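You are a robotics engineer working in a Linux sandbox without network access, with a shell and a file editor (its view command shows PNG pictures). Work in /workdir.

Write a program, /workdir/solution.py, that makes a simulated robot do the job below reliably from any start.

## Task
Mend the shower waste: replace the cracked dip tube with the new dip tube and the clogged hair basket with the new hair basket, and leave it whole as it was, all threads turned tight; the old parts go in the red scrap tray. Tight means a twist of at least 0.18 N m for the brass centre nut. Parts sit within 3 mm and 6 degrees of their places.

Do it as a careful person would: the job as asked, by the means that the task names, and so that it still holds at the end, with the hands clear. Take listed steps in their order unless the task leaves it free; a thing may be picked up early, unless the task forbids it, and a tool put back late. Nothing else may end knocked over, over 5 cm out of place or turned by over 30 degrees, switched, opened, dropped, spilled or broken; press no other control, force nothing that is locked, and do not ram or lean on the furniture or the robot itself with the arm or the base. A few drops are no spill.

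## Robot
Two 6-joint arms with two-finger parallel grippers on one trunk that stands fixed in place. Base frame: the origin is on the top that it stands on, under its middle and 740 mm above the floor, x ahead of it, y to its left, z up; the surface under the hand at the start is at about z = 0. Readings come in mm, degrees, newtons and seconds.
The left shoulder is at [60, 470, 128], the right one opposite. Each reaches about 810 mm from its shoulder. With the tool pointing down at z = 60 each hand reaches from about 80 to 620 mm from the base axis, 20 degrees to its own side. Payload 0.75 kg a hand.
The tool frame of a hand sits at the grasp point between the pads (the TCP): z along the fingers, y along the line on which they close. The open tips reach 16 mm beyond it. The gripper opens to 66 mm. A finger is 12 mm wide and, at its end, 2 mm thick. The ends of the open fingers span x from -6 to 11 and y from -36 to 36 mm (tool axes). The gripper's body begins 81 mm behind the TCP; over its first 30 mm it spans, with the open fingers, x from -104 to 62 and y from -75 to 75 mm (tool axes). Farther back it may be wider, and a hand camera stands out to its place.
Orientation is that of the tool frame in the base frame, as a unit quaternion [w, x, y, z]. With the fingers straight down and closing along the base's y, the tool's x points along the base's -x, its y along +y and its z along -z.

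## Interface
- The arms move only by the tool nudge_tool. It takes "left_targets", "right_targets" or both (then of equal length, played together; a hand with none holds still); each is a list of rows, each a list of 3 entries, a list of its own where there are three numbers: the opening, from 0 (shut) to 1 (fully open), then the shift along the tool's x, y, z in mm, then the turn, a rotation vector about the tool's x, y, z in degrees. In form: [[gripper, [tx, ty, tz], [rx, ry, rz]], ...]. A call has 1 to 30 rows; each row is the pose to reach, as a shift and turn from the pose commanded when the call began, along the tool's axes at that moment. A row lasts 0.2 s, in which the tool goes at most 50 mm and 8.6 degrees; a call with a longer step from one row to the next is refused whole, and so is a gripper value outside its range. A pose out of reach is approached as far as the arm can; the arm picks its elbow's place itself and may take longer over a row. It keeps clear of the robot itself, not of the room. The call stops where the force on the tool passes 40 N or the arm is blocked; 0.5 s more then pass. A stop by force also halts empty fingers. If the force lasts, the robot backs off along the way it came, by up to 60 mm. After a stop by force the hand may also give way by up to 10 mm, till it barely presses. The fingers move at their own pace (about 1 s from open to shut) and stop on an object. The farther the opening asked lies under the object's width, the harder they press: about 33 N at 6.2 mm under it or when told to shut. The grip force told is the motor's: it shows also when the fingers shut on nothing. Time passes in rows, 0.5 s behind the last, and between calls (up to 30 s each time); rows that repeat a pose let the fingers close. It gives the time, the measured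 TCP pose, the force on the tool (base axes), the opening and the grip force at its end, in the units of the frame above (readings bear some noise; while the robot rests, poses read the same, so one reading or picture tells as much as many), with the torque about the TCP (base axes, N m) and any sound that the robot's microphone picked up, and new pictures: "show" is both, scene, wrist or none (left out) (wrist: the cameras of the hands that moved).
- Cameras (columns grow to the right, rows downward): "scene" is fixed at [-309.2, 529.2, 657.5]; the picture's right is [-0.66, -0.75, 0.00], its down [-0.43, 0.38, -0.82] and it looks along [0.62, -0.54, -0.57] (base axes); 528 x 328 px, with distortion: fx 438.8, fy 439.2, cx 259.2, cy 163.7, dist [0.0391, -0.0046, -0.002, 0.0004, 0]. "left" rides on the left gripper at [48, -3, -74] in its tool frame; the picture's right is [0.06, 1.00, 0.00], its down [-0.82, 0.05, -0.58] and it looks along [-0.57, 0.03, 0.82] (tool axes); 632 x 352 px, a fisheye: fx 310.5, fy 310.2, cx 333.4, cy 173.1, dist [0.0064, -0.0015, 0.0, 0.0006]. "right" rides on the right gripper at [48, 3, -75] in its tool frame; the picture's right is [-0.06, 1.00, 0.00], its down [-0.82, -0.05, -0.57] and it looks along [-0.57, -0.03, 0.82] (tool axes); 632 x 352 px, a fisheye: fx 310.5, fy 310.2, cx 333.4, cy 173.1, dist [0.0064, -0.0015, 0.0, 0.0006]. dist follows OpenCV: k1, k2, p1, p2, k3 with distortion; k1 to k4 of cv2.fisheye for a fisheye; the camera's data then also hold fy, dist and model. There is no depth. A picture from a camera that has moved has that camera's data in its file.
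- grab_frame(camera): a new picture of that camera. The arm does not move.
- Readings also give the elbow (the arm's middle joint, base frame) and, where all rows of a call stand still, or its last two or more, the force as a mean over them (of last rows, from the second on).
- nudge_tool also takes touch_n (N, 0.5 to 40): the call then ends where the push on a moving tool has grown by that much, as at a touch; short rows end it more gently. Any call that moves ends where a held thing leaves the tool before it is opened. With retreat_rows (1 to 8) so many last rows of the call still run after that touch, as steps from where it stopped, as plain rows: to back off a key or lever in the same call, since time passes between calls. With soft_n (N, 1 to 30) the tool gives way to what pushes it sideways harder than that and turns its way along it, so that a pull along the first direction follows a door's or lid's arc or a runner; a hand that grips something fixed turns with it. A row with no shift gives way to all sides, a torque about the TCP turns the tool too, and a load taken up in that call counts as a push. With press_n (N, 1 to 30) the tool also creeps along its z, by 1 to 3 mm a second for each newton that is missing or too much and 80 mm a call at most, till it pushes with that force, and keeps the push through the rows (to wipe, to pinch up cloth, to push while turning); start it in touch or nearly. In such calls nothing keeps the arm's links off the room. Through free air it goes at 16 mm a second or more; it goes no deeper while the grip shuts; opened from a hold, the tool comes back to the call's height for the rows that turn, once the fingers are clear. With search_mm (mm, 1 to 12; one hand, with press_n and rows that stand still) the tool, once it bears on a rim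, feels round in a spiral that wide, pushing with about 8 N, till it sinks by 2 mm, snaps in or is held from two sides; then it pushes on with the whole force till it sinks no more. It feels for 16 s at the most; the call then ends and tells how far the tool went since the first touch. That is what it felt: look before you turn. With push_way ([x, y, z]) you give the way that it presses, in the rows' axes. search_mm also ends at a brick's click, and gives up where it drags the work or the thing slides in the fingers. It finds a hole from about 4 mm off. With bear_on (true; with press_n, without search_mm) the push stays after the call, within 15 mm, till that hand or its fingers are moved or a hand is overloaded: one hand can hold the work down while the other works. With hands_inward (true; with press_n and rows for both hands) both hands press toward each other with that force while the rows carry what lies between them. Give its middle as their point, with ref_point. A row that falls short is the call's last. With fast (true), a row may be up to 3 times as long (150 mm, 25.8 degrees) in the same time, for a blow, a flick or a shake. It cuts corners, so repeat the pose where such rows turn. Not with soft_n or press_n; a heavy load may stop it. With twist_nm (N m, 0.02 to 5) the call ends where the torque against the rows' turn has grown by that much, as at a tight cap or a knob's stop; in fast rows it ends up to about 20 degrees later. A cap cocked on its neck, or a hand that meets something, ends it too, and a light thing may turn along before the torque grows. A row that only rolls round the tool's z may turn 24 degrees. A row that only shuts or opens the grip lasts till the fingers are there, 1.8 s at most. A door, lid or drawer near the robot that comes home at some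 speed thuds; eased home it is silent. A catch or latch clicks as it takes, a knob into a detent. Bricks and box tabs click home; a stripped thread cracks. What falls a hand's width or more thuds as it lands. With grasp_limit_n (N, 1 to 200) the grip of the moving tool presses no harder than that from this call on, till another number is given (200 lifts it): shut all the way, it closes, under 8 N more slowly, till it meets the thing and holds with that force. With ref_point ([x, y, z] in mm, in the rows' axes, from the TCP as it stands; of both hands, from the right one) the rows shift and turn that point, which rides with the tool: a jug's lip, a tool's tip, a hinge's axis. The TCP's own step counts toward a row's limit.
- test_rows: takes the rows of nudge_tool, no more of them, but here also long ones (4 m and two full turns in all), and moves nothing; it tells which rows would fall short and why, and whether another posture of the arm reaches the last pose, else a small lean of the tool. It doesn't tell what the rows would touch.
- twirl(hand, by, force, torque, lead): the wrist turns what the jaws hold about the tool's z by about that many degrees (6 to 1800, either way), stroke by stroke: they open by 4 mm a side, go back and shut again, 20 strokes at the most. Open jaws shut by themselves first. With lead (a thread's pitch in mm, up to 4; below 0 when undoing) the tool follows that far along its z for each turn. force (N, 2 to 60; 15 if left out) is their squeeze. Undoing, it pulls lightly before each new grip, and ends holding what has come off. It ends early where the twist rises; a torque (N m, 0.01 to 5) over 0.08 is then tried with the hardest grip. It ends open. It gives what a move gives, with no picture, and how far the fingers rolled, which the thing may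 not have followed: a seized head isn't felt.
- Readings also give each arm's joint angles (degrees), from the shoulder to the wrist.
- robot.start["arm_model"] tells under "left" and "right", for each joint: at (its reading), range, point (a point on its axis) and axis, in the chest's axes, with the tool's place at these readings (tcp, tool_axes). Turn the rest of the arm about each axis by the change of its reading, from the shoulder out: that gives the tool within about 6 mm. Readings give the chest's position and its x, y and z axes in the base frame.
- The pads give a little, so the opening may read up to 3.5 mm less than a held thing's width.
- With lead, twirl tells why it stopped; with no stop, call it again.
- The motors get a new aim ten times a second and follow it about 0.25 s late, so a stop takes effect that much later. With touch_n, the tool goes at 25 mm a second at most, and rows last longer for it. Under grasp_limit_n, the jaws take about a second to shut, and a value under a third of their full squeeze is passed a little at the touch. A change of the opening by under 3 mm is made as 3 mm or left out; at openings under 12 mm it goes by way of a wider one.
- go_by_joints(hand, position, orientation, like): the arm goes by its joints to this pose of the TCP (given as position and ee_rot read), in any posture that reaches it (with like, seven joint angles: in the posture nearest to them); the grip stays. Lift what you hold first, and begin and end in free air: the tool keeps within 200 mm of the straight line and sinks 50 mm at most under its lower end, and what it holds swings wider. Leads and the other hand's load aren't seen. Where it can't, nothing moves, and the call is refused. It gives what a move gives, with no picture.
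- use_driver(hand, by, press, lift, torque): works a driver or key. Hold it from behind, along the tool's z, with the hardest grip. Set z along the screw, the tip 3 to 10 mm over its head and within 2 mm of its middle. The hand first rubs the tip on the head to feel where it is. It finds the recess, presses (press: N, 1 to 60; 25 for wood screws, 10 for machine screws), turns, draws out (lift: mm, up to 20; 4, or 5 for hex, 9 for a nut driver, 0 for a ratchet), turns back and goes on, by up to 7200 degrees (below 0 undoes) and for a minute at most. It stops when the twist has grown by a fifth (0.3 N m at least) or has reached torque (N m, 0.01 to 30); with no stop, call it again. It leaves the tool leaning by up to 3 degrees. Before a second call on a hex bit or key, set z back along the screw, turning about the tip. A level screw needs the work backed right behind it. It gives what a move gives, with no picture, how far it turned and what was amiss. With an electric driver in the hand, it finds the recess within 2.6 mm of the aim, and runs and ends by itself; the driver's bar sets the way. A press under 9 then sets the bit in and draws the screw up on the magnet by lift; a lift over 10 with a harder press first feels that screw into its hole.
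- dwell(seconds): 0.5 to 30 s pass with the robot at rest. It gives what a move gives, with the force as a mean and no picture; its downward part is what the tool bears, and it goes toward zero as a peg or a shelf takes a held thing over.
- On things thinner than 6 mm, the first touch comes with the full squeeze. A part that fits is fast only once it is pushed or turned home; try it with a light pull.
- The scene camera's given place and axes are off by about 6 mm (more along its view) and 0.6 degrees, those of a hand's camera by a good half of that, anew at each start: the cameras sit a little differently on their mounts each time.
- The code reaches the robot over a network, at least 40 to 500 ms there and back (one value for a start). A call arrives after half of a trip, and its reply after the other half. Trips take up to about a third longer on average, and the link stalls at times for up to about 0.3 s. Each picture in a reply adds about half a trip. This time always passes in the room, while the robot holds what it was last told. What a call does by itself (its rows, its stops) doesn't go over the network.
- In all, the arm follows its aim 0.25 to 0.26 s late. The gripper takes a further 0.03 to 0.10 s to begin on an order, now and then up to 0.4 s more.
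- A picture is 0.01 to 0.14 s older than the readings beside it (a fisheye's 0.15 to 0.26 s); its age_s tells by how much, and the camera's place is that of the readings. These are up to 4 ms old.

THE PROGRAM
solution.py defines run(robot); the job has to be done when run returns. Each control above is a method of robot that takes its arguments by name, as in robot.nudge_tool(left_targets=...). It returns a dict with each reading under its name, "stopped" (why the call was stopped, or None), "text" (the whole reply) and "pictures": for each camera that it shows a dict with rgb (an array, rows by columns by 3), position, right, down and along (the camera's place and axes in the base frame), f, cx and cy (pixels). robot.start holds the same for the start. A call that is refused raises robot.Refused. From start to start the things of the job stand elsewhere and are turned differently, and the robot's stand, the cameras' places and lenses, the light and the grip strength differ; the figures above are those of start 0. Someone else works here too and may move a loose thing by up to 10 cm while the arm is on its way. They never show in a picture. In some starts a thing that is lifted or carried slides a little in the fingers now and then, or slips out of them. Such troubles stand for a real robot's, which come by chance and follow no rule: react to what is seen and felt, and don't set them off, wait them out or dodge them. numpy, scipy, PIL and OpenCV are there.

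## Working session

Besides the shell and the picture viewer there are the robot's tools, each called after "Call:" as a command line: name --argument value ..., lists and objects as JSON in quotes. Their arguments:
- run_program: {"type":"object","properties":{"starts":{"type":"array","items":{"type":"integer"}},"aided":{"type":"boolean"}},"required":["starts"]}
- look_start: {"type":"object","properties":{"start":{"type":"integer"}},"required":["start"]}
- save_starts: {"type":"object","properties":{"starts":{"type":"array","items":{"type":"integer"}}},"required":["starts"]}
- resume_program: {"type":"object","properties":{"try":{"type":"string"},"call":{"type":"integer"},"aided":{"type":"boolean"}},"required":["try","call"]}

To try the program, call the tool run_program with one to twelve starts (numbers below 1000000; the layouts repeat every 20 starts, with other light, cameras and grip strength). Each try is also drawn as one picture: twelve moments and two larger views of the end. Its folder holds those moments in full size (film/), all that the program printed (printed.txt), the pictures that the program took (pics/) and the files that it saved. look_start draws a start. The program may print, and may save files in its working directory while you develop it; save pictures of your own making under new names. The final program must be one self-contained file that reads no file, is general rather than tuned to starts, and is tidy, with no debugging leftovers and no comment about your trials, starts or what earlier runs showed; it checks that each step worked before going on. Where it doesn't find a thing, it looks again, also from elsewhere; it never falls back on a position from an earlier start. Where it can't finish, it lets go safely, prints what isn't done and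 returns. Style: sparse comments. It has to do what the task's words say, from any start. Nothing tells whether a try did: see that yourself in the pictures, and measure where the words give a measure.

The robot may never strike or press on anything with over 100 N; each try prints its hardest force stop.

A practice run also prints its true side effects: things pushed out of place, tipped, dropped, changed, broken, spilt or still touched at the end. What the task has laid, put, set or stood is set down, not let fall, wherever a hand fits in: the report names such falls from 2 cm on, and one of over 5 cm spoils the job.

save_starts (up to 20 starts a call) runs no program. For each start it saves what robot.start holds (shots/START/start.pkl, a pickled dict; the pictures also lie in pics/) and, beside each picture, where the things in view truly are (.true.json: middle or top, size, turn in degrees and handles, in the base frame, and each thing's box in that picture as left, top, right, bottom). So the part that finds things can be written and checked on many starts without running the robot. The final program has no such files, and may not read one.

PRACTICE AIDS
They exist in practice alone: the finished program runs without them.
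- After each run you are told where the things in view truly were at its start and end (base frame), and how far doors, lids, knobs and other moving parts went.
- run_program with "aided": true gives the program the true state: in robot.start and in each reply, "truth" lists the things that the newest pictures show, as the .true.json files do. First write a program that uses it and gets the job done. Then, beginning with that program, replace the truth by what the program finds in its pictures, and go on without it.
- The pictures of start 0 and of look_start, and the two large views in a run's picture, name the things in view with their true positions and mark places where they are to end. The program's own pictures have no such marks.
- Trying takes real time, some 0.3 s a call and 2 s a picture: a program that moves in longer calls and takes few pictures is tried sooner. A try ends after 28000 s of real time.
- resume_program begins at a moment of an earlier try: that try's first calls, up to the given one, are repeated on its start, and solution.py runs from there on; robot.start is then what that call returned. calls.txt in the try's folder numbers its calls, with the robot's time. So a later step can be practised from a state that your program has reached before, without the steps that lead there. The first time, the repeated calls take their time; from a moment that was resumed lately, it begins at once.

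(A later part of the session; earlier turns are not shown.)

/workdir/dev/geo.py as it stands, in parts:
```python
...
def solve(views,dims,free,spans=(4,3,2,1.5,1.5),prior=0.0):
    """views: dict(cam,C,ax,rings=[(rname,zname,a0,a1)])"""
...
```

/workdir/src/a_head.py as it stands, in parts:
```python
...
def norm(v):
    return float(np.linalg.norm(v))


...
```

View /workdir/start0/pics/000_scene.png

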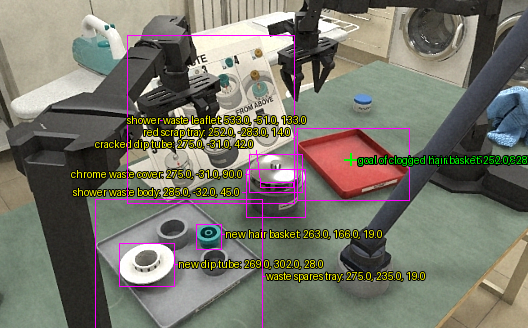

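```bash
cd /workdir; cat > /tmp/a.py <<'E'
import pickle,numpy as np
np.set_printoptions(precision=2,suppress=True,linewidth=200)
s,rec=pickle.load(open('runs/009_start0/rec.pkl','rb'))
print(s['arm_model']['right'])
print(rec[0][2]['text'])
for k,(cp,cR,d,pic) in enumerate(rec[:62]):
    print(k,cp,np.array(d['right_position'])-cp,np.array(d['right_joint angles']),np.array(d.get('right_mean force',d['right_force'])),np.array(d['right_wrist_torque']))
E
python3 /tmp/a.py
```

```text
{'at': [50.64, 8.6, 0.0, 77.59, 0.08, 94.74, 50.24], 'range': [[-175.0, 175.0], [-104.0, 70.0], [0.0, 0.0], [2.0, 178.0], [-175.0, 175.0], [-105.0, 126.0], [-175.0, 175.0]], 'point': [[60.0, -470.0, -48.0], [60.0, -470.0, 0.0], [60.0, -470.0, 0.0], [125.8, -389.8, 287.8], [252.3, -235.5, 301.1], [315.6, -158.4, 307.7], [314.4, -159.6, 203.0]], 'axis': [[0.0, 0.0, 1.0], [-0.7732, 0.6342, 0.0], [0.0, 0.0, 0.0], [-0.7732, 0.6342, 0.0], [0.6328, 0.7715, 0.0665], [-0.7732, 0.6341, 0.0014], [-0.0113, -0.0117, -0.9999]], 'slides': [False, False, False, False, False, False, False], 'tcp': [313.4, -160.7, 108.0], 'tool_axes': [[-0.9999, -0.0062, 0.0106], [-0.0063, 0.9999, -0.0116], [-0.0105, -0.0116, -0.9999]]}
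time_s: 3.0
left_position: [251.1, 298.0, 249.6]
left_ee_rot: [-0.003, 0.002, 1.0, 0.005]
left_force: [2.7, -3.5, 1.7]
left_wrist_torque: [-0.1, -0.04, 0.0]
left_width: 66.0
left_gripper_force: 0.1
left_joint angles: [42.1, -18.7, 0.0, 105.3, -0.1, 94.1, 41.9]
left_elbow: [31.1, 497.1, 431.2]
right_position: [246.4, -48.9, 158.0]
right_ee_rot: [-0.006, -0.005, 1.0, -0.012]
right_force: [-3.4, -6.0, -2.6]
right_wrist_torque: [-0.12, 0.05, 0.01]
right_width: 66.0
right_gripper_force: 0.0
right_joint angles: [66.1, 21.9, 0.0, 73.1, 0.1, 86.6, 65.5]
right_elbow: [127.8, -316.9, 384.1]
chest position: [-0.2, -0.0, 128.1]
chest axes: [[1.0, 0.0, 0.0], [0.0, 1.0, 0.0], [0.0, 0.0, 1.0]]
0 [250. -45. 165.] [-3.6 -3.9 -7. ] [66.1 21.9  0.  73.1  0.1 86.6 65.5] [-3.4 -6.  -2.6] [-0.12  0.05  0.01]
1 [250. -45. 167.] [-2.6 -1.8 -7.6] [66.1 22.1  0.  72.5  0.1 86.6 65.6] [-2.79 -6.17 -1.87] [ 0.1  -0.03 -0.05]
2 [250. -45. 169.] [-2.5 -1.9 -8.7] [66.1 22.1  0.  72.4  0.1 86.8 65.7] [-2.4  -5.82 -2.56] [ 0.13 -0.05 -0.01]
3 [250. -45. 171.] [-2.5 -1.7 -9.3] [66.1 22.1  0.  72.1  0.1 87.1 65.7] [-2.51 -5.72 -2.48] [ 0.16 -0.05  0.04]
4 [250. -45. 173.] [-2.4 -1.7 -9.1] [66.1 22.2  0.  71.7  0.1 87.5 65.7] [-2.59 -5.29 -2.38] [ 0.15 -0.07 -0.01]
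5 [250. -45. 175.] [-2.2 -1.6 -9.1] [66.1 22.2  0.  71.2  0.1 88.  65.7] [-2.29 -5.54 -2.53] [ 0.13 -0.1   0.03]
6 [250. -45. 177.] [-2.3 -1.5 -9.1] [66.1 22.2  0.  70.8  0.1 88.4 65.7] [-2.08 -5.52 -2.68] [ 0.16 -0.06  0.01]
7 [250. -45. 175.] [-2.2 -1.3 -7. ] [66.1 22.2  0.  70.8  0.1 88.4 65.7] [-1.38 -3.02 -0.43] [-0.11  0.08  0.  ]
8 [250. -45. 173.] [-1.7 -0.2 -5.5] [66.  22.2  0.  70.8  0.1 88.  65.7] [0.99 2.26 2.05] [-0.16  0.05  0.01]
9 [250. -45. 171.] [-1.3  0.2 -4.3] [66.  22.2  0.  70.9  0.1 87.7 65.7] [0.48 1.76 2.16] [-0.15  0.05 -0.03]
10 [250. -45. 169.] [-1.3  0.3 -3.7] [66.  22.2  0.  71.2  0.1 87.4 65.7] [0.88 1.77 2.39] [-0.14  0.04 -0.01]
11 [250. -45. 167.] [-1.1  0.2 -3.5] [66.  22.3  0.  71.6  0.1 87.  65.7] [0.91 1.81 2.01] [-0.12  0.08  0.  ]
12 [250. -45. 165.] [-1.7 -0.6 -5.3] [66.  22.3  0.  72.3  0.1 86.5 65.7] [1.06 2.94 2.23] [-0.1   0.07  0.02]
13 [250. -45. 163.] [-1.7 -0.7 -4.7] [66.  22.3  0.  72.6  0.1 86.2 65.7] [0.84 2.67 1.9 ] [-0.12  0.1   0.03]
14 [250. -45. 161.] [-1.4 -0.3 -3.6] [66.  22.3  0.  72.7  0.1 85.9 65.7] [0.63 1.63 2.01] [-0.11  0.07 -0.01]
15 [250. -45. 159.] [-1.5 -0.3 -3.3] [66.  22.3  0.  73.   0.1 85.5 65.7] [0.5  2.01 2.26] [-0.13  0.08 -0.04]
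16 [250. -45. 157.] [-1.2 -0.2 -3.1] [66.  22.3  0.  73.4  0.1 85.1 65.7] [0.71 1.94 2.06] [-0.12  0.08 -0.01]
17 [250. -45. 159.] [-1.1 -0.4 -5.5] [66.  22.3  0.  73.4  0.1 85.1 65.7] [-0.59 -0.49  0.47] [ 0.11 -0.03 -0.01]
18 [250. -45. 161.] [-1.7 -1.3 -7.6] [66.  22.3  0.  73.4  0.1 85.5 65.7] [-2.74 -5.23 -2.18] [ 0.12 -0.07  0.  ]
19 [250. -45. 163.] [-1.8 -1.7 -8. ] [66.  22.4  0.  73.   0.1 85.9 65.7] [-2.48 -5.82 -1.55] [ 0.16 -0.03  0.04]
20 [250. -45. 165.] [-1.7 -1.8 -8.8] [66.  22.4  0.  72.8  0.1 86.2 65.7] [-2.32 -5.36 -2.35] [ 0.14 -0.06 -0.03]
21 [250.61 -43.63 165.  ] [-2.01 -2.27 -7.2 ] [66.  22.4  0.  72.4  0.1 86.4 65.7] [-2.31 -6.27 -2.14] [ 0.14 -0.09  0.  ]
22 [251.22 -42.26 165.  ] [-2.12 -2.64 -7.5 ] [66.  22.6  0.  72.1  0.1 86.5 65.7] [-2.69 -6.14 -1.93] [ 0.11 -0.01 -0.01]
23 [251.84 -40.89 165.  ] [-1.84 -2.11 -7.4 ] [66.  23.   0.  71.4  0.1 86.6 65.7] [-2.88 -6.42 -2.13] [ 0.15 -0.08  0.04]
24 [252.45 -39.52 165.  ] [-1.45 -1.38 -7.6 ] [66.  23.5  0.  70.7  0.1 86.9 65.7] [-2.92 -6.44 -2.62] [ 0.14 -0.07  0.  ]
25 [253.06 -38.15 165.  ] [-1.56 -1.25 -7.8 ] [66.  23.9  0.  70.2  0.1 87.1 65.7] [-2.68 -6.71 -2.23] [ 0.13 -0.06 -0.02]
26 [253.67 -36.78 165.  ] [-1.77 -1.92 -7.1 ] [66.  24.1  0.  69.7  0.1 87.3 65.7] [-2.58 -5.92 -2.3 ] [ 0.08 -0.04 -0.03]
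27 [253.06 -38.15 165.  ] [-1.06 -0.45 -7.1 ] [66.  24.1  0.  69.7  0.1 87.3 65.7] [-1.05 -2.39 -0.24] [ 0.   -0.02 -0.01]
28 [252.45 -39.52 165.  ] [-0.85  0.12 -9.2 ] [66.  24.1  0.  70.1  0.1 87.1 65.7] [1.87 4.05 1.73] [-0.15  0.03  0.  ]
29 [251.84 -40.89 165.  ] [ -0.44   0.59 -10.9 ] [66.  24.1  0.  70.5  0.1 87.  65.7] [2.09 4.62 2.14] [-0.12  0.07  0.  ]
30 [251.22 -42.26 165.  ] [ -0.02   1.26 -12.2 ] [66.  24.   0.  70.8  0.1 86.9 65.7] [2.5  5.25 1.52] [-0.1   0.04  0.  ]
31 [250.61 -43.63 165.  ] [ -0.31   0.73 -15.6 ] [66.  24.   0.  71.5  0.1 86.6 65.7] [3.27 7.36 1.12] [-0.14  0.07 -0.03]
32 [250. -45. 165.] [ -0.1   0.7 -16.3] [66.  23.7  0.  72.1  0.1 86.5 65.7] [3.12 7.67 1.09] [-0.11  0.05  0.01]
33 [249.39 -46.37 165.  ] [ -0.29   0.07 -15.3 ] [65.9 23.3  0.  72.6  0.1 86.3 65.7] [3.51 8.02 1.13] [-0.13  0.07  0.  ]
34 [248.78 -47.74 165.  ] [ -0.18   0.84 -15.3 ] [65.9 23.1  0.  72.9  0.1 86.2 65.7] [3.42 7.81 1.26] [-0.14  0.06  0.01]
35 [248.16 -49.11 165.  ] [ -0.26   0.71 -15.1 ] [65.9 22.7  0.  73.4  0.1 86.  65.7] [3.31 7.81 1.11] [-0.09  0.06  0.  ]
36 [247.55 -50.48 165.  ] [ -0.15   0.38 -15.2 ] [65.9 22.4  0.  74.   0.1 85.8 65.7] [3.17 7.68 1.19] [-0.16  0.05  0.  ]
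37 [248.16 -49.11 165.  ] [ -0.86  -1.09 -15.  ] [65.9 22.3  0.  74.   0.1 85.8 65.7] [ 1.59  2.79 -0.95] [-0.05  0.02 -0.03]
38 [248.78 -47.74 165.  ] [ -1.38  -2.56 -14.7 ] [65.9 22.3  0.  74.   0.1 85.8 65.7] [-0.11 -0.72 -1.62] [ 0.07 -0.03  0.02]
39 [249.39 -46.37 165.  ] [ -1.29  -2.03 -11.6 ] [65.9 22.3  0.  73.4  0.1 85.9 65.7] [-1.76 -3.99 -2.4 ] [ 0.17 -0.04  0.  ]
40 [250. -45. 165.] [-1.5 -2.3 -9.4] [65.9 22.3  0.  73.   0.1 86.2 65.7] [-2.   -5.15 -2.29] [ 0.17 -0.06 -0.02]
41 [248.63 -44.39 165.  ] [ 0.17 -2.71 -8.3 ] [65.9 22.3  0.  72.7  0.1 86.3 65.7] [-2.42 -5.26 -2.47] [ 0.1  -0.06 -0.01]
42 [247.26 -43.78 165.  ] [ 0.74 -2.72 -8.1 ] [66.  22.3  0.  72.7  0.1 86.3 65.9] [-2.07 -4.56 -2.12] [ 0.15 -0.05 -0.01]
43 [245.89 -43.16 165.  ] [ 0.51 -2.54 -7.9 ] [66.3 22.3  0.  72.7  0.1 86.3 66.1] [-0.86 -2.   -0.57] [ 0.01  0.02 -0.01]
44 [244.52 -42.55 165.  ] [ 0.28 -2.55 -7.7 ] [66.5 22.3  0.  72.6  0.1 86.3 66.3] [-1.95 -4.55 -1.38] [0.1 0.  0. ]
45 [243.15 -41.94 165.  ] [ 0.95 -2.46 -7.5 ] [66.6 22.4  0.  72.6  0.1 86.3 66.4] [-1.53 -4.29 -1.62] [ 0.07 -0.08  0.04]
46 [241.78 -41.33 165.  ] [-0.08 -2.07 -7.3 ] [66.9 22.4  0.  72.5  0.1 86.4 66.7] [-1.92 -3.86 -1.45] [ 0.11 -0.04  0.02]
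47 [243.15 -41.94 165.  ] [-1.45 -1.26 -7.2 ] [66.9 22.4  0.  72.5  0.1 86.4 66.7] [-2.5  -5.86 -2.  ] [ 0.11 -0.07  0.02]
48 [244.52 -42.55 165.  ] [-2.72 -0.45 -7.1 ] [66.9 22.4  0.  72.4  0.1 86.4 66.6] [-1.13 -2.64 -0.59] [-0.02 -0.01 -0.01]
49 [245.89 -43.16 165.  ] [-1.59 -0.64 -7.4 ] [66.6 22.4  0.  72.4  0.1 86.4 66.4] [-0.61 -1.    0.13] [-0.02  0.01 -0.05]
50 [247.26 -43.78 165.  ] [-2.26 -0.32 -7.3 ] [66.5 22.4  0.  72.4  0.1 86.4 66.3] [0.37 1.34 1.31] [-0.09  0.01 -0.01]
51 [248.63 -44.39 165.  ] [-1.63 -0.61 -7.6 ] [66.2 22.5  0.  72.4  0.1 86.4 66. ] [-0.03  0.71  0.76] [-0.05  0.04 -0.01]
52 [250. -45. 165.] [-1.9 -0.6 -7.7] [66.1 22.5  0.  72.4  0.1 86.4 65.9] [-1.23 -2.4  -0.84] [ 0.07 -0.04  0.  ]
53 [251.37 -45.61 165.  ] [-2.17 -0.39 -7.4 ] [65.9 22.5  0.  72.3  0.1 86.4 65.7] [-1.21 -2.61 -0.83] [ 0.1  -0.02 -0.01]
54 [252.74 -46.22 165.  ] [-1.74 -0.28 -7.7 ] [65.7 22.5  0.  72.3  0.1 86.4 65.5] [-0.25  0.16  0.49] [-0.08  0.03 -0.01]
55 [254.11 -46.84 165.  ] [-2.21 -0.26 -7.8 ] [65.6 22.5  0.  72.3  0.1 86.4 65.4] [-1.05 -1.02  0.24] [-0.02  0.01 -0.02]
56 [255.48 -47.45 165.  ] [-2.58  0.15 -7.6 ] [65.5 22.5  0.  72.3  0.1 86.4 65.2] [-1.07 -1.42  0.18] [-0.04  0.01 -0.03]
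57 [254.11 -46.84 165.  ] [-1.11 -0.46 -7.6 ] [65.5 22.5  0.  72.3  0.1 86.4 65.2] [-0.83 -1.94 -0.44] [ 0.05 -0.01  0.01]
58 [252.74 -46.22 165.  ] [ 0.26 -0.98 -7.6 ] [65.5 22.5  0.  72.3  0.1 86.4 65.2] [-1.24 -2.53 -0.67] [ 0.07 -0.05  0.  ]
59 [251.37 -45.61 165.  ] [ 1.53 -1.59 -7.6 ] [65.5 22.5  0.  72.3  0.1 86.4 65.3] [0.32 0.58 0.53] [-0.1   0.04  0.  ]
60 [250. -45. 165.] [ 0.7 -1.2 -7.5] [65.7 22.5  0.  72.3  0.1 86.4 65.6] [-1.18 -2.38 -0.67] [ 0.06 -0.03  0.01]
61 [250. -45. 165.] [ 0.6 -1.2 -7.6] [65.8 22.6  0.  72.3  0.1 86.4 65.6] [0.04 0.42 0.7 ] [-0.07  0.04  0.01]
```

```bash
cd /workdir; cat > dev/kin.py <<'E'
import numpy as np
from scipy.spatial.transform import Rotation as Rot
J=[0,1,3,4,5,6]
def fk(m,q):
    R=np.eye(3); t=np.zeros(3); ax=[];pt=[]
    for k,j in enumerate(J):
        a=R@np.array(m['axis'][j]); p=R@np.array(m['point'][j])+t
        ax.append(a); pt.append(p+[0,0,128.1])
        Q=Rot.from_rotvec(a/np.linalg.norm(a)*(q[k]-m['at'][j]),degrees=True).as_matrix()
        R=Q@R; t=Q@(t-p)+p
    p=R@np.array(m['tcp'])+t+[-.2,0,128.1]; A=R@Rot.from_matrix(np.array(m['tool_axes']).T).as_matrix()
    Jc=np.array([np.r_[np.cross(a,p-c)*np.pi/180,a] for a,c in zip(ax,pt)]).T
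    return p,A,Jc
E
cat > /tmp/a.py <<'E'
import pickle,numpy as np,sys
sys.path.insert(0,'dev'); from kin import *
np.set_printoptions(precision=2,suppress=True,linewidth=200)
s,rec=pickle.load(open('runs/009_start%s/rec.pkl'%sys.argv[1],'rb'))
m=s['arm_model']['right']
for k,(cp,cR,d,pic) in list(enumerate(rec))[int(sys.argv[2]):int(sys.argv[3])]:
    q=np.array(d['right_joint angles'])[J]; p,A,Jc=fk(m,q)
    qq=d['right_ee_rot']; R=Rot.from_quat([*qq[1:],qq[0]]).as_matrix(); P=np.array(d['right_position'])
    e=np.r_[cp-P,Rot.from_matrix(cR@R.T).as_rotvec(degrees=True)]
    dq=np.linalg.solve(Jc,e)
    F=np.array(d.get('right_mean force',d['right_force'])); T=np.array(d['right_wrist_torque'])
    tau=-(Jc[:3].T@F*180/np.pi/1000+Jc[3:].T@T)
    print(k,(p-P).round(1),'q',q,'dq',dq,'tau',tau)
E
python3 /tmp/a.py 0 0 121
```

```text
0 [-0.3 -0.   0.5] q [66.1 21.9 73.1  0.1 86.6 65.5] dq [-0.19 -0.2  -1.06 -0.06 -0.28  0.39] tau [-0.33 -1.12 -2.44 -0.13 -1.49  0.01]
1 [-0.3  0.1  0.6] q [66.1 22.1 72.5  0.1 86.6 65.6] dq [-0.22 -0.47 -0.74  0.05 -0.03  0.12] tau [ 0.02 -0.55 -1.96 -0.03 -1.24 -0.05]
2 [-0.5 -0.1  0.2] q [66.1 22.1 72.4  0.1 86.8 65.7] dq [-0.16 -0.51 -0.89 -0.06  0.12  0.18] tau [ 0.08 -0.84 -2.02  0.03 -1.11 -0.01]
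3 [-0.5 -0.1  0.4] q [66.1 22.1 72.1  0.1 87.1 65.7] dq [-0.17 -0.55 -0.94 -0.06  0.21  0.17] tau [-0.03 -0.77 -1.95 -0.01 -1.07  0.04]
4 [-0.5  0.  -0.6] q [66.1 22.2 71.7  0.1 87.5 65.7] dq [-0.16 -0.55 -0.9  -0.06  0.17  0.19] tau [-0.1  -0.73 -1.83 -0.04 -1.   -0.01]
5 [-0.6  0.1  0.1] q [66.1 22.2 71.2  0.1 88.  65.7] dq [-0.16 -0.65 -0.74 -0.01  0.01  0.18] tau [ 0.04 -0.79 -1.89  0.07 -1.02  0.03]
6 [-0.5  0.1  0.1] q [66.1 22.2 70.8  0.1 88.4 65.7] dq [-0.18 -0.65 -0.74 -0.01  0.01  0.16] tau [ 0.14 -0.84 -1.89  0.06 -0.99  0.01]
7 [-0.6 -0.1  0. ] q [66.1 22.2 70.8  0.1 88.4 65.7] dq [-0.18 -0.68 -0.3  -0.01 -0.4   0.16] tau [-0.02 -0.2  -0.97 -0.04 -0.79  0.  ]
8 [ 0.2 -0.2  0.5] q [66.  22.2 70.8  0.1 88.  65.7] dq [-0.16 -0.65 -0.05 -0.04 -0.32  0.18] tau [-0.02  0.69  0.97  0.02  0.32  0.01]
9 [ 0.1 -0.   0.8] q [66.  22.2 70.9  0.1 87.7 65.7] dq [-0.12 -0.67  0.22 -0.09 -0.47  0.23] tau [-0.1   0.78  0.87 -0.04  0.2  -0.03]
10 [ 0.  -0.2  0.6] q [66.  22.2 71.2  0.1 87.4 65.7] dq [-0.1  -0.61  0.23 -0.14 -0.44  0.25] tau [ 0.05  0.89  0.99  0.04  0.24 -0.01]
11 [-0.2 -0.2 -0.5] q [66.  22.3 71.6  0.1 87.  65.7] dq [-0.08 -0.61  0.27 -0.13 -0.48  0.28] tau [ 0.05  0.72  0.9  -0.01  0.26 -0.  ]
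12 [ 0.  -0.3 -0.3] q [66.  22.3 72.3  0.1 86.5 65.7] dq [-0.19 -0.55 -0.16  0.06 -0.26  0.15] tau [-0.12  0.82  1.24 -0.07  0.49  0.02]
13 [-0.  -0.3 -0.5] q [66.  22.3 72.6  0.1 86.2 65.7] dq [-0.18 -0.53 -0.09  0.06 -0.36  0.15] tau [-0.18  0.65  1.04 -0.1   0.4   0.03]
14 [-0.1 -0.1 -0.1] q [66.  22.3 72.7  0.1 85.9 65.7] dq [-0.15 -0.54  0.14  0.02 -0.48  0.19] tau [-0.03  0.75  0.86 -0.04  0.21 -0.01]
15 [ 0.1  0.1 -0. ] q [66.  22.3 73.   0.1 85.5 65.7] dq [-0.14 -0.45  0.06 -0.03 -0.38  0.21] tau [-0.13  0.84  0.98 -0.1   0.25 -0.04]
16 [-0.3 -0.2 -0.3] q [66.  22.3 73.4  0.1 85.1 65.7] dq [-0.11 -0.49  0.16 -0.03 -0.44  0.23] tau [-0.05  0.76  0.94 -0.05  0.26 -0.01]
17 [-0.4  0.   0.1] q [66.  22.3 73.4  0.1 85.1 65.7] dq [-0.05 -0.54 -0.21 -0.14 -0.06  0.31] tau [-0.15  0.35  0.09 -0.09 -0.03 -0.01]
18 [-0.3 -0.4  0.2] q [66.  22.3 73.4  0.1 85.5 65.7] dq [-0.13 -0.6  -0.54  0.01  0.01  0.21] tau [-0.18 -0.72 -1.86 -0.06 -1.03  0.  ]
19 [-0.1  0.3 -0.1] q [66.  22.4 73.   0.1 85.9 65.7] dq [-0.1  -0.62 -0.58 -0.05 -0.08  0.25] tau [ 0.   -0.39 -1.74 -0.01 -1.1   0.04]
20 [-0.3  0.1 -0.2] q [66.  22.4 72.8  0.1 86.2 65.7] dq [-0.08 -0.62 -0.73 -0.05  0.08  0.27] tau [ 0.06 -0.77 -1.86  0.01 -1.   -0.03]
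21 [-0.3  0.   0.2] q [66.  22.4 72.4  0.1 86.4 65.7] dq [-0.12 -0.35 -0.84  0.01  0.07  0.23] tau [ 0.2  -0.63 -1.97  0.11 -1.16  0.  ]
22 [-0.4 -0.1  0.5] q [66.  22.6 72.1  0.1 86.5 65.7] dq [-0.11 -0.27 -1.02  0.01  0.17  0.23] tau [ 0.03 -0.59 -1.97 -0.03 -1.23 -0.01]
23 [-0.2  0.4  0.7] q [66.  23.  71.4  0.1 86.6 65.7] dq [-0.1  -0.4  -0.81  0.    0.07  0.24] tau [-0.05 -0.61 -2.03  0.01 -1.23  0.04]
24 [-0.5  0.   0.5] q [66.  23.5 70.7  0.1 86.9 65.7] dq [-0.1  -0.58 -0.56  0.01  0.01  0.25] tau [-0.03 -0.86 -2.18 -0.   -1.25  0.  ]
25 [-0.4 -0.2 -0. ] q [66.  23.9 70.2  0.1 87.1 65.7] dq [-0.11 -0.59 -0.57  0.    0.03  0.12] tau [ 0.15 -0.7  -2.11  0.06 -1.29 -0.02]
26 [-0.2  0.4  0.2] q [66.  24.1 69.7  0.1 87.3 65.7] dq [-0.1  -0.43 -0.7   0.   -0.01  0.13] tau [ 0.05 -0.8  -2.01  0.01 -1.19 -0.03]
27 [-0.3  0.3  0.2] q [66.  24.1 69.7  0.1 87.3 65.7] dq [-0.1  -0.78 -0.13  0.   -0.22  0.13] tau [ 0.01 -0.03 -0.64  0.02 -0.51 -0.01]
28 [-0.3  0.3  0.2] q [66.  24.1 70.1  0.1 87.1 65.7] dq [-0.08 -1.07 -0.08 -0.05 -0.13  0.16] tau [ 0.03  0.54  1.35  0.04  0.73 -0.  ]
29 [-0.6  0.1 -0.1] q [66.  24.1 70.5  0.1 87.  65.7] dq [-0.05 -1.43  0.17 -0.06 -0.27  0.18] tau [ 0.02  0.74  1.62 -0.01  0.86 -0.  ]
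30 [-0.7 -0.   0.5] q [66.  24.  70.8  0.1 86.9 65.7] dq [-0.06 -1.71  0.35 -0.02 -0.28  0.17] tau [ 0.07  0.46  1.64  0.03  1.04 -0.  ]
31 [-0.5  0.3  0.2] q [66.  24.  71.5  0.1 86.6 65.7] dq [-0.05 -2.05  0.22 -0.04 -0.32  0.18] tau [ 0.03  0.19  2.01 -0.01  1.44 -0.03]
32 [-1.  -0.3  0.3] q [66.  23.7 72.1  0.1 86.5 65.7] dq [-0.01 -2.2   0.3  -0.09 -0.4   0.23] tau [-0.13  0.21  2.1  -0.05  1.52  0.01]
33 [-0.1  0.1  0. ] q [65.9 23.3 72.6  0.1 86.3 65.7] dq [-0.04 -2.    0.17  0.01 -0.42  0.19] tau [-0.03  0.19  2.2  -0.03  1.59 -0.  ]
34 [ 0.1 -0.2  0.1] q [65.9 23.1 72.9  0.1 86.2 65.7] dq [-0.07 -2.16  0.41  0.01 -0.51  0.16] tau [-0.04  0.25  2.18 -0.01  1.54  0.01]
35 [ 0.2 -0.   0.6] q [65.9 22.7 73.4  0.1 86.  65.7] dq [-0.07 -2.12  0.37  0.01 -0.51  0.16] tau [-0.07  0.22  2.18 -0.05  1.58 -0.  ]
36 [-0.1 -0.   0. ] q [65.9 22.4 74.   0.1 85.8 65.7] dq [-0.04 -2.07  0.27  0.01 -0.45  0.19] tau [-0.11  0.2   2.11 -0.03  1.48 -0.  ]
37 [-0.   0.1  0.6] q [65.9 22.3 74.   0.1 85.8 65.7] dq [-0.05 -1.72 -0.25  0.01 -0.29  0.18] tau [ 0.18 -0.56  0.41  0.06  0.59 -0.03]
38 [-0.1  0.2  0.3] q [65.9 22.3 74.   0.1 85.8 65.7] dq [ 0.01 -1.23 -0.94 -0.08  0.13  0.25] tau [ 0.07 -0.65 -0.56  0.04 -0.05  0.02]
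39 [0.  0.1 0.3] q [65.9 22.3 73.4  0.1 85.9 65.7] dq [-0.04 -0.95 -0.77 -0.01  0.08  0.19] tau [ 0.01 -0.83 -1.53 -0.03 -0.69  0.  ]
40 [-0.1 -0.5  0.1] q [65.9 22.3 73.   0.1 86.2 65.7] dq [-0.05 -0.63 -0.83 -0.    0.08  0.18] tau [ 0.15 -0.73 -1.75  0.04 -0.91 -0.02]
41 [-0.1  0.1  0.6] q [65.9 22.3 72.7  0.1 86.3 65.7] dq [ 0.18 -0.59 -0.68 -0.05 -0.    0.3 ] tau [-0.02 -0.86 -1.92  0.   -1.03 -0.01]
42 [-0.  -0.2  0.4] q [66.  22.3 72.7  0.1 86.3 65.9] dq [ 0.24 -0.64 -0.58 -0.05 -0.07  0.36] tau [-0.01 -0.68 -1.6  -0.02 -0.83 -0.01]
43 [-0.7  0.   0.2] q [66.3 22.3 72.7  0.1 86.3 66.1] dq [ 0.21 -0.65 -0.52 -0.06 -0.11  0.33] tau [ 0.02 -0.2  -0.66 -0.02 -0.43 -0.01]
44 [-0.4  0.4  0.5] q [66.5 22.3 72.6  0.1 86.3 66.3] dq [ 0.14 -0.58 -0.58  0.04 -0.07  0.25] tau [ 0.01 -0.4  -1.43 -0.03 -0.89  0.  ]
45 [-0.4  0.1 -0.5] q [66.6 22.4 72.6  0.1 86.3 66.4] dq [ 0.21 -0.66 -0.43  0.04 -0.15  0.32] tau [ 0.1  -0.52 -1.41  0.11 -0.8   0.04]
46 [-0.2  0.1 -0.2] q [66.9 22.4 72.5  0.1 86.4 66.7] dq [ 0.08 -0.64 -0.42  0.03 -0.18  0.19] tau [-0.14 -0.43 -1.28 -0.05 -0.74  0.02]
47 [-0.2 -0.1 -0.3] q [66.9 22.4 72.5  0.1 86.4 66.7] dq [-0.12 -0.68 -0.33  0.03 -0.22 -0.  ] tau [-0.02 -0.61 -1.9   0.02 -1.13  0.02]
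48 [-0.2  0.1  0.1] q [66.9 22.4 72.4  0.1 86.4 66.6] dq [-0.3  -0.73 -0.24  0.03 -0.27 -0.07] tau [ 0.01 -0.2  -0.83  0.02 -0.59 -0.01]
49 [-0.4 -0.1  0.4] q [66.6 22.4 72.4  0.1 86.4 66.4] dq [-0.16 -0.79 -0.2   0.03 -0.25 -0.05] tau [-0.03  0.07 -0.24 -0.04 -0.25 -0.05]
50 [-0.4 -0.1  0.3] q [66.5 22.4 72.4  0.1 86.4 66.3] dq [-0.26 -0.79 -0.17  0.04 -0.27 -0.03] tau [-0.08  0.48  0.61 -0.01  0.18 -0.01]
51 [-0.1 -0.2 -0.2] q [66.2 22.5 72.4  0.1 86.4 66. ] dq [-0.17 -0.8  -0.23  0.04 -0.21 -0.06] tau [-0.14  0.27  0.31 -0.08  0.06 -0.01]
52 [-0.5  0.1 -0.1] q [66.1 22.5 72.4  0.1 86.4 65.9] dq [-0.2  -0.78 -0.28  0.04 -0.18 -0.09] tau [-0.07 -0.23 -0.77 -0.02 -0.45  0.  ]
53 [0.  0.2 0.1] q [65.9 22.5 72.3  0.1 86.4 65.7] dq [-0.24 -0.79 -0.2   0.05 -0.24 -0.13] tau [-0.01 -0.2  -0.79 -0.03 -0.47 -0.01]
54 [-0.3  0.1  0.4] q [65.7 22.5 72.3  0.1 86.4 65.5] dq [-0.2  -0.85 -0.16  0.05 -0.22 -0.09] tau [-0.13  0.14  0.07 -0.05 -0.08 -0.01]
55 [-0.4  0.3  0.5] q [65.6 22.5 72.3  0.1 86.4 65.4] dq [-0.26 -0.81 -0.24  0.06 -0.18 -0.03] tau [-0.23  0.13 -0.26 -0.11 -0.3  -0.02]
56 [-0.7  0.2  0.3] q [65.5 22.5 72.3  0.1 86.4 65.2] dq [-0.32 -0.86 -0.13  0.06 -0.24 -0.1 ] tau [-0.15  0.09 -0.38 -0.07 -0.39 -0.03]
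57 [-0.8  0.2  0.3] q [65.5 22.5 72.3  0.1 86.4 65.2] dq [-0.13 -0.87 -0.12  0.06 -0.25  0.1 ] tau [ 0.01 -0.09 -0.55 -0.   -0.37  0.01]
58 [-0.8  0.1  0.3] q [65.5 22.5 72.3  0.1 86.4 65.2] dq [ 0.05 -0.89 -0.08  0.06 -0.26  0.28] tau [-0.04 -0.14 -0.75  0.   -0.48  0.  ]
59 [-0.7  0.1  0.3] q [65.5 22.5 72.3  0.1 86.4 65.3] dq [ 0.22 -0.88 -0.09  0.07 -0.26  0.33] tau [ 0.02  0.12  0.2   0.01  0.02 -0.  ]
60 [ 0.  -0.2  0.2] q [65.7 22.5 72.3  0.1 86.4 65.6] dq [ 0.11 -0.88 -0.07  0.06 -0.28  0.22] tau [-0.06 -0.17 -0.73 -0.02 -0.46  0.01]
61 [-0.6  0.1 -0.5] q [65.8 22.6 72.3  0.1 86.4 65.6] dq [ 0.1  -0.58 -0.56  0.06  0.31  0.21] tau [-0.07  0.23  0.22 -0.03 -0.    0.01]
62 [-0.1 -0.1 -0.3] q [65.8 22.7 72.2  0.1 86.9 65.7] dq [ 0.05 -0.39 -0.94  0.03  0.39  0.05] tau [ 0.15 -0.77 -2.02  0.04 -1.13 -0.04]
63 [ 0.4 -0.2  0. ] q [65.8 22.9 71.6  0.  87.8 65.8] dq [ 0.04 -0.28 -0.89  0.01  0.11  0.04] tau [ 0.04 -0.53 -1.94 -0.02 -1.19  0.  ]
64 [ 0.3 -0.4 -0.2] q [65.8 23.4 70.9  0.  88.6 65.8] dq [ 0.03 -0.54 -0.51  0.03 -0.22  0.03] tau [ 0.15 -0.55 -1.93  0.   -1.21 -0.03]
65 [ 0.3 -0.1  0.6] q [65.8 23.4 70.8  0.  88.6 65.8] dq [ 0.04 -0.25 -1.02  0.03  0.39  0.04] tau [ 0.15 -0.2  -0.9   0.03 -0.59 -0.03]
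66 [-0.3  0.4  0.6] q [65.9 23.7 70.4  0.  89.2 65.8] dq [ 0.01 -0.18 -1.18  0.11  0.43  0.  ] tau [-0.04 -0.67 -2.04 -0.08 -1.22 -0.02]
67 [-0.3  0.3 -0.3] q [65.9 23.8 70.4  0.  89.2 65.8] dq [ 0.   -0.51 -0.66  0.11 -0.17 -0.  ] tau [ 0.04 -0.52 -1.81  0.   -1.13  0.  ]
68 [-0.7 -0.1 -0.3] q [65.9 23.8 70.4  0.  88.8 65.8] dq [ 0.1  -0.91 -0.03 -0.07 -0.37  0.1 ] tau [0.04 0.26 0.87 0.08 0.45 0.05]
69 [-0.6  0.2 -0. ] q [65.9 23.8 70.6  0.  88.3 65.8] dq [ 0.05 -1.16  0.09  0.04 -0.35  0.05] tau [ 0.04  0.79  1.58  0.07  0.79 -0.  ]
70 [-0.6  0.1  0.2] q [65.9 23.7 71.   0.  87.7 65.8] dq [ 0.07 -1.53  0.39 -0.   -0.57  0.07] tau [0.06 0.59 1.72 0.02 1.02 0.01]
71 [-0.2  0.  -0. ] q [65.9 23.7 71.9  0.  86.8 65.8] dq [ 0.05 -1.76 -0.12 -0.05 -0.13  0.05] tau [ 0.07  0.29  2.09 -0.    1.47  0.03]
72 [-0.1 -0.3 -0.5] q [65.9 23.4 72.7 -0.1 86.  65.9] dq [-0.01 -1.71 -0.44  0.12  0.19 -0.02] tau [0.13 0.29 2.15 0.01 1.49 0.02]
73 [-0.1 -0.2  0.1] q [65.9 23.3 72.7 -0.1 86.  65.9] dq [-0.02 -1.96 -0.    0.12 -0.39 -0.03] tau [-0.1  -0.34  0.86 -0.07  0.92  0.  ]
74 [-0.2  0.1  0.3] q [65.9 22.9 73.2  0.1 85.2 65.9] dq [-0.03 -1.79 -0.19  0.05 -0.06 -0.04] tau [-0.05  0.2   2.19  0.05  1.58 -0.  ]
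75 [-0.   0.2  0.7] q [65.9 22.4 73.9 -0.1 84.5 65.9] dq [ 0.05 -1.66 -0.39  0.01 -0.02  0.05] tau [ 0.11  0.1   2.07 -0.01  1.5   0.  ]
76 [-0.2  0.1  0. ] q [65.9 22.2 74.4  0.1 83.7 65.9] dq [-0.01 -1.69 -0.39 -0.01  0.23 -0.01] tau [ 0.05  0.39  2.32  0.03  1.56 -0.02]
77 [-0.2 -0.3  0. ] q [65.9 22.1 74.5  0.1 84.  65.9] dq [-0.03 -1.34 -0.9  -0.02  0.52 -0.02] tau [-0.11 -0.64 -0.03 -0.03  0.4   0.03]
78 [-0.3  0.1  0.2] q [65.9 22.1 74.   0.1 84.8 65.9] dq [-0.01 -1.03 -0.92  0.01  0.28 -0.01] tau [ 0.01 -0.97 -1.37  0.06 -0.52  0.01]
79 [-0.3 -0.1 -0.1] q [65.9 22.1 74.   0.1 84.8 65.9] dq [-0.02 -0.77 -1.27  0.01  0.77 -0.02] tau [-0.17 -0.79 -1.23 -0.   -0.46  0.03]
80 [-0.3 -0.3  0. ] q [65.9 22.1 73.7  0.2 85.5 65.9] dq [-0.04 -0.51 -1.39 -0.06  0.62 -0.03] tau [-0.06 -0.91 -1.69  0.08 -0.8   0.04]
81 [-0.5 -0.2  0.1] q [65.9 22.1 73.2  0.3 86.1 65.9] dq [-0.14 -0.47 -0.97  0.13  0.07 -0.15] tau [-0.23 -0.74 -1.82 -0.04 -0.96  0.02]
82 [-0.4 -0.   0.5] q [65.7 22.1 72.9  0.8 86.2 65.6] dq [-0.14 -0.46 -0.76  0.08  0.02 -0.14] tau [-0.25 -0.67 -1.82 -0.05 -1.04  0.  ]
83 [-0.6  0.  -0.4] q [65.5 22.2 72.9  1.4 86.2 65.3] dq [-0.08 -0.5  -0.68 -0.13 -0.05 -0.06] tau [-0.01 -0.28 -0.96  0.04 -0.7   0.01]
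84 [-0.5  0.3  0.1] q [65.5 22.2 72.8  1.4 86.2 65.3] dq [-0.23 -0.44 -0.76  0.22  0.09 -0.23] tau [-0.02 -0.12 -0.73  0.05 -0.61 -0.03]
85 [ 0.2 -0.2  0.4] q [65.2 22.2 72.8  1.9 86.2 65. ] dq [-0.22 -0.54 -0.65  0.16 -0.01 -0.22] tau [-0.12 -0.16 -0.65 -0.03 -0.52 -0.  ]
86 [-0.2 -0.2  0.4] q [65.  22.2 72.8  2.5 86.2 64.7] dq [-0.12 -0.52 -0.67 -0.09  0.06  0.03] tau [-0.13 -0.32 -1.01 -0.01 -0.63  0.03]
87 [-0.3 -0.2 -0.1] q [65.  22.3 72.7  2.3 86.3 64.7] dq [ 0.02 -0.64 -0.45 -0.18 -0.16  0.16] tau [-0.05 -0.7  -2.02  0.02 -1.16 -0.  ]
88 [-0.   0.  -0.1] q [65.  22.3 72.7  1.9 86.3 64.7] dq [ 0.17 -0.62 -0.49 -0.17 -0.21  0.31] tau [ 0.04 -0.1  -0.98  0.   -0.61  0.03]
89 [-0.3  0.2  0.3] q [65.2 22.3 72.6  1.6 86.3 64.9] dq [ 0.24 -0.54 -0.59 -0.42  0.01  0.4 ] tau [ 0.16  0.04 -0.18  0.02 -0.26  0.03]
90 [-0.4  0.1  0.2] q [65.5 22.3 72.6  0.8 86.3 65.3] dq [ 0.07 -0.62 -0.47  0.09 -0.12  0.18] tau [-0.01 -0.02 -0.53 -0.08 -0.45 -0.02]
91 [-0.3  0.4  0.3] q [65.5 22.3 72.6  0.8 86.2 65.3] dq [ 0.25 -0.57 -0.57 -0.35  0.03  0.4 ] tau [ 0.05  0.05 -0.19 -0.01 -0.28  0.02]
92 [-0.4  0.2  0.2] q [65.9 22.3 72.6  0.  86.2 65.8] dq [ 0.05 -0.62 -0.47  0.   -0.04  0.05] tau [ 0.05 -0.18 -1.01  0.04 -0.62 -0.03]
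93 [-0.6  0.1  0.1] q [65.9 22.3 72.6 -0.1 86.2 65.8] dq [ 0.21 -0.7  -0.32 -0.24 -0.17  0.23] tau [ 0.02 -0.4  -1.38 -0.03 -0.84  0.01]
94 [-0.5  0.3  0.6] q [66.  22.3 72.5 -0.4 86.3 66. ] dq [ 0.27 -0.63 -0.43 -0.29 -0.09  0.17] tau [ 0.12 -0.21 -1.21  0.04 -0.78 -0.  ]
95 [0.3 0.1 0.7] q [66.2 22.3 72.5 -1.2 86.2 66.4] dq [ 0.17 -0.63 -0.42  0.03 -0.02  0.04] tau [ 0.11  0.15  0.06  0.09 -0.16  0.01]
96 [-0.5 -0.1  0.2] q [66.3 22.3 72.6 -1.2 86.2 66.4] dq [ 0.28 -0.63 -0.44 -0.26  0.05  0.17] tau [ 0.11  0.4   0.61  0.05  0.17 -0.01]
97 [0.  0.2 0.4] q [66.3 22.3 72.6 -1.3 86.1 66.4] dq [ 0.1  -0.61 -0.52  0.13  0.09 -0.04] tau [ 0.03  0.38  0.52 -0.01  0.16  0.01]
98 [0.  0.2 0.6] q [66.3 22.3 72.6 -1.2 86.1 66.4] dq [-0.06 -0.64 -0.51  0.43  0.07 -0.22] tau [ 0.08  0.21  0.19  0.05 -0.03 -0.01]
99 [-0.3  0.3  0.5] q [66.3 22.3 72.6 -0.6 86.1 66.4] dq [-0.23 -0.62 -0.52  0.31  0.08 -0.49] tau [-0.11  0.22  0.37  0.01  0.12 -0.01]
100 [ 0.   0.2 -0.2] q [66.1 22.4 72.6 -0.1 86.1 66.1] dq [-0.26 -0.69 -0.43  0.25 -0.02 -0.28] tau [ 0.15  0.1  -0.09  0.07 -0.07 -0.02]
101 [-0.4 -0.2 -0.2] q [66.1 22.4 72.6  0.  86.2 65.6] dq [-0.21 -0.69 -0.44  0.1   0.04 -0.16] tau [-0.04 -0.25 -0.7  -0.01 -0.4  -0.03]
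102 [-0.6 -0.  -0.1] q [66.1 22.4 72.6  0.1 86.2 65.1] dq [-0.19 -0.7  -0.43  0.01  0.   -0.07] tau [-0.13  0.44  0.96 -0.02  0.48 -0.  ]
103 [-0.5  0.3 -0. ] q [66.1 22.4 72.6  0.1 86.1 65. ] dq [-0.17 -0.71 -0.43  0.    0.02 -0.46] tau [-0.03  0.06 -0.13  0.04 -0.1   0.02]
104 [-0.3 -0.1 -0. ] q [66.  22.4 72.6  0.2 86.2 64.4] dq [-0.12 -0.74 -0.39 -0.09 -0.04 -0.22] tau [-0.19 -0.13 -0.39 -0.01 -0.23  0.02]
105 [-0.2 -0.3 -0. ] q [66.  22.4 72.6  0.  86.3 64.1] dq [-0.12 -0.74 -0.4   0.06 -0.1  -0.29] tau [-0.   -0.14 -0.85 -0.06 -0.5  -0.02]
106 [-0.3 -0.3 -0. ] q [66.  22.4 72.6  0.1 86.3 63.6] dq [-0.12 -0.77 -0.35 -0.04 -0.16 -0.22] tau [-0.15 -0.05 -0.38 -0.06 -0.32 -0.  ]
107 [-0.4 -0.3  0.1] q [66.  22.4 72.6  0.1 86.3 63.6] dq [-0.11 -0.78 -0.35 -0.03 -0.15  0.19] tau [-0.17 -0.04 -0.27 -0.06 -0.15 -0.  ]
108 [-0.2  0.   0.5] q [66.  22.4 72.5  0.2 86.3 63.8] dq [-0.08 -0.75 -0.38 -0.18 -0.1   0.39] tau [-0.05 -0.16 -0.59 -0.01 -0.32  0.03]
109 [-0.5 -0.   0.4] q [66.  22.4 72.5  0.1 86.5 64.7] dq [-0.1  -0.75 -0.36  0.   -0.27 -0.04] tau [ 0.09 -0.49 -1.54 -0.01 -0.92  0.  ]
110 [-0.6  0.   0.4] q [66.  22.4 72.5  0.1 86.2 64.9] dq [-0.09 -0.78 -0.31  0.01 -0.04  0.14] tau [-0.02 -0.06  0.1  -0.01  0.   -0.03]
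111 [-0.5  0.1  0.5] q [66.  22.4 72.5  0.1 86.2 64.9] dq [-0.1  -0.75 -0.37  0.01 -0.01  0.53] tau [-0.09  0.29  0.72 -0.02  0.35  0.02]
112 [-0.5  0.1  0.5] q [66.  22.4 72.5  0.2 86.2 65.6] dq [-0.09 -0.8  -0.29 -0.1  -0.08  0.26] tau [ 0.12 -0.19 -0.65  0.07 -0.39  0.01]
113 [-0.7  0.2  0.5] q [66.  22.4 72.5  0.1 86.2 66.1] dq [-0.06 -0.75 -0.37 -0.   -0.01  0.11] tau [ 0.01 -0.06 -0.3  -0.04 -0.09  0.02]
114 [-0.6  0.3 -0.2] q [66.  22.5 72.5  0.2 86.2 66.2] dq [-0.06 -0.78 -0.34 -0.1  -0.05  0.41] tau [0.03 0.14 0.33 0.04 0.2  0.03]
115 [-0.4  0.3 -0.2] q [66.  22.5 72.5  0.  86.2 67.2] dq [-0.05 -0.8  -0.31  0.03 -0.12 -0.12] tau [ 0.11 -0.04 -0.17  0.03 -0.02  0.03]
116 [-0.6  0.  -0.2] q [66.  22.5 72.5  0.  86.3 67.2] dq [-0.06 -0.8  -0.31  0.04 -0.12  0.28] tau [ 0.15  0.06 -0.22  0.07 -0.13  0.02]
117 [-0.5  0.1 -0.1] q [66.  22.5 72.5  0.  86.3 67.2] dq [-0.06 -0.78 -0.37  0.03 -0.08 -0.12] tau [ 0.19 -0.09 -0.24  0.05 -0.08 -0.01]
118 [-0.5  0.  -0.1] q [66.  22.5 72.5  0.1 86.3 66.7] dq [-0.06 -0.82 -0.3  -0.07 -0.16 -0.06] tau [-0.04 -0.3  -0.61  0.04 -0.28  0.04]
119 [-0.6  0.  -0.2] q [66.  22.5 72.5  0.1 86.3 66.7] dq [-0.05 -0.83 -0.27 -0.07 -0.18 -0.44] tau [-0.2  -0.05 -0.46 -0.06 -0.29 -0.02]
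120 [-0.4  0.3  0.3] q [66.  22.5 72.4  0.2 86.3 66.2] dq [-0.09 -0.84 -0.25 -0.07 -0.19 -0.43] tau [-0.09 -0.39 -0.78  0.01 -0.38 -0.03]
```

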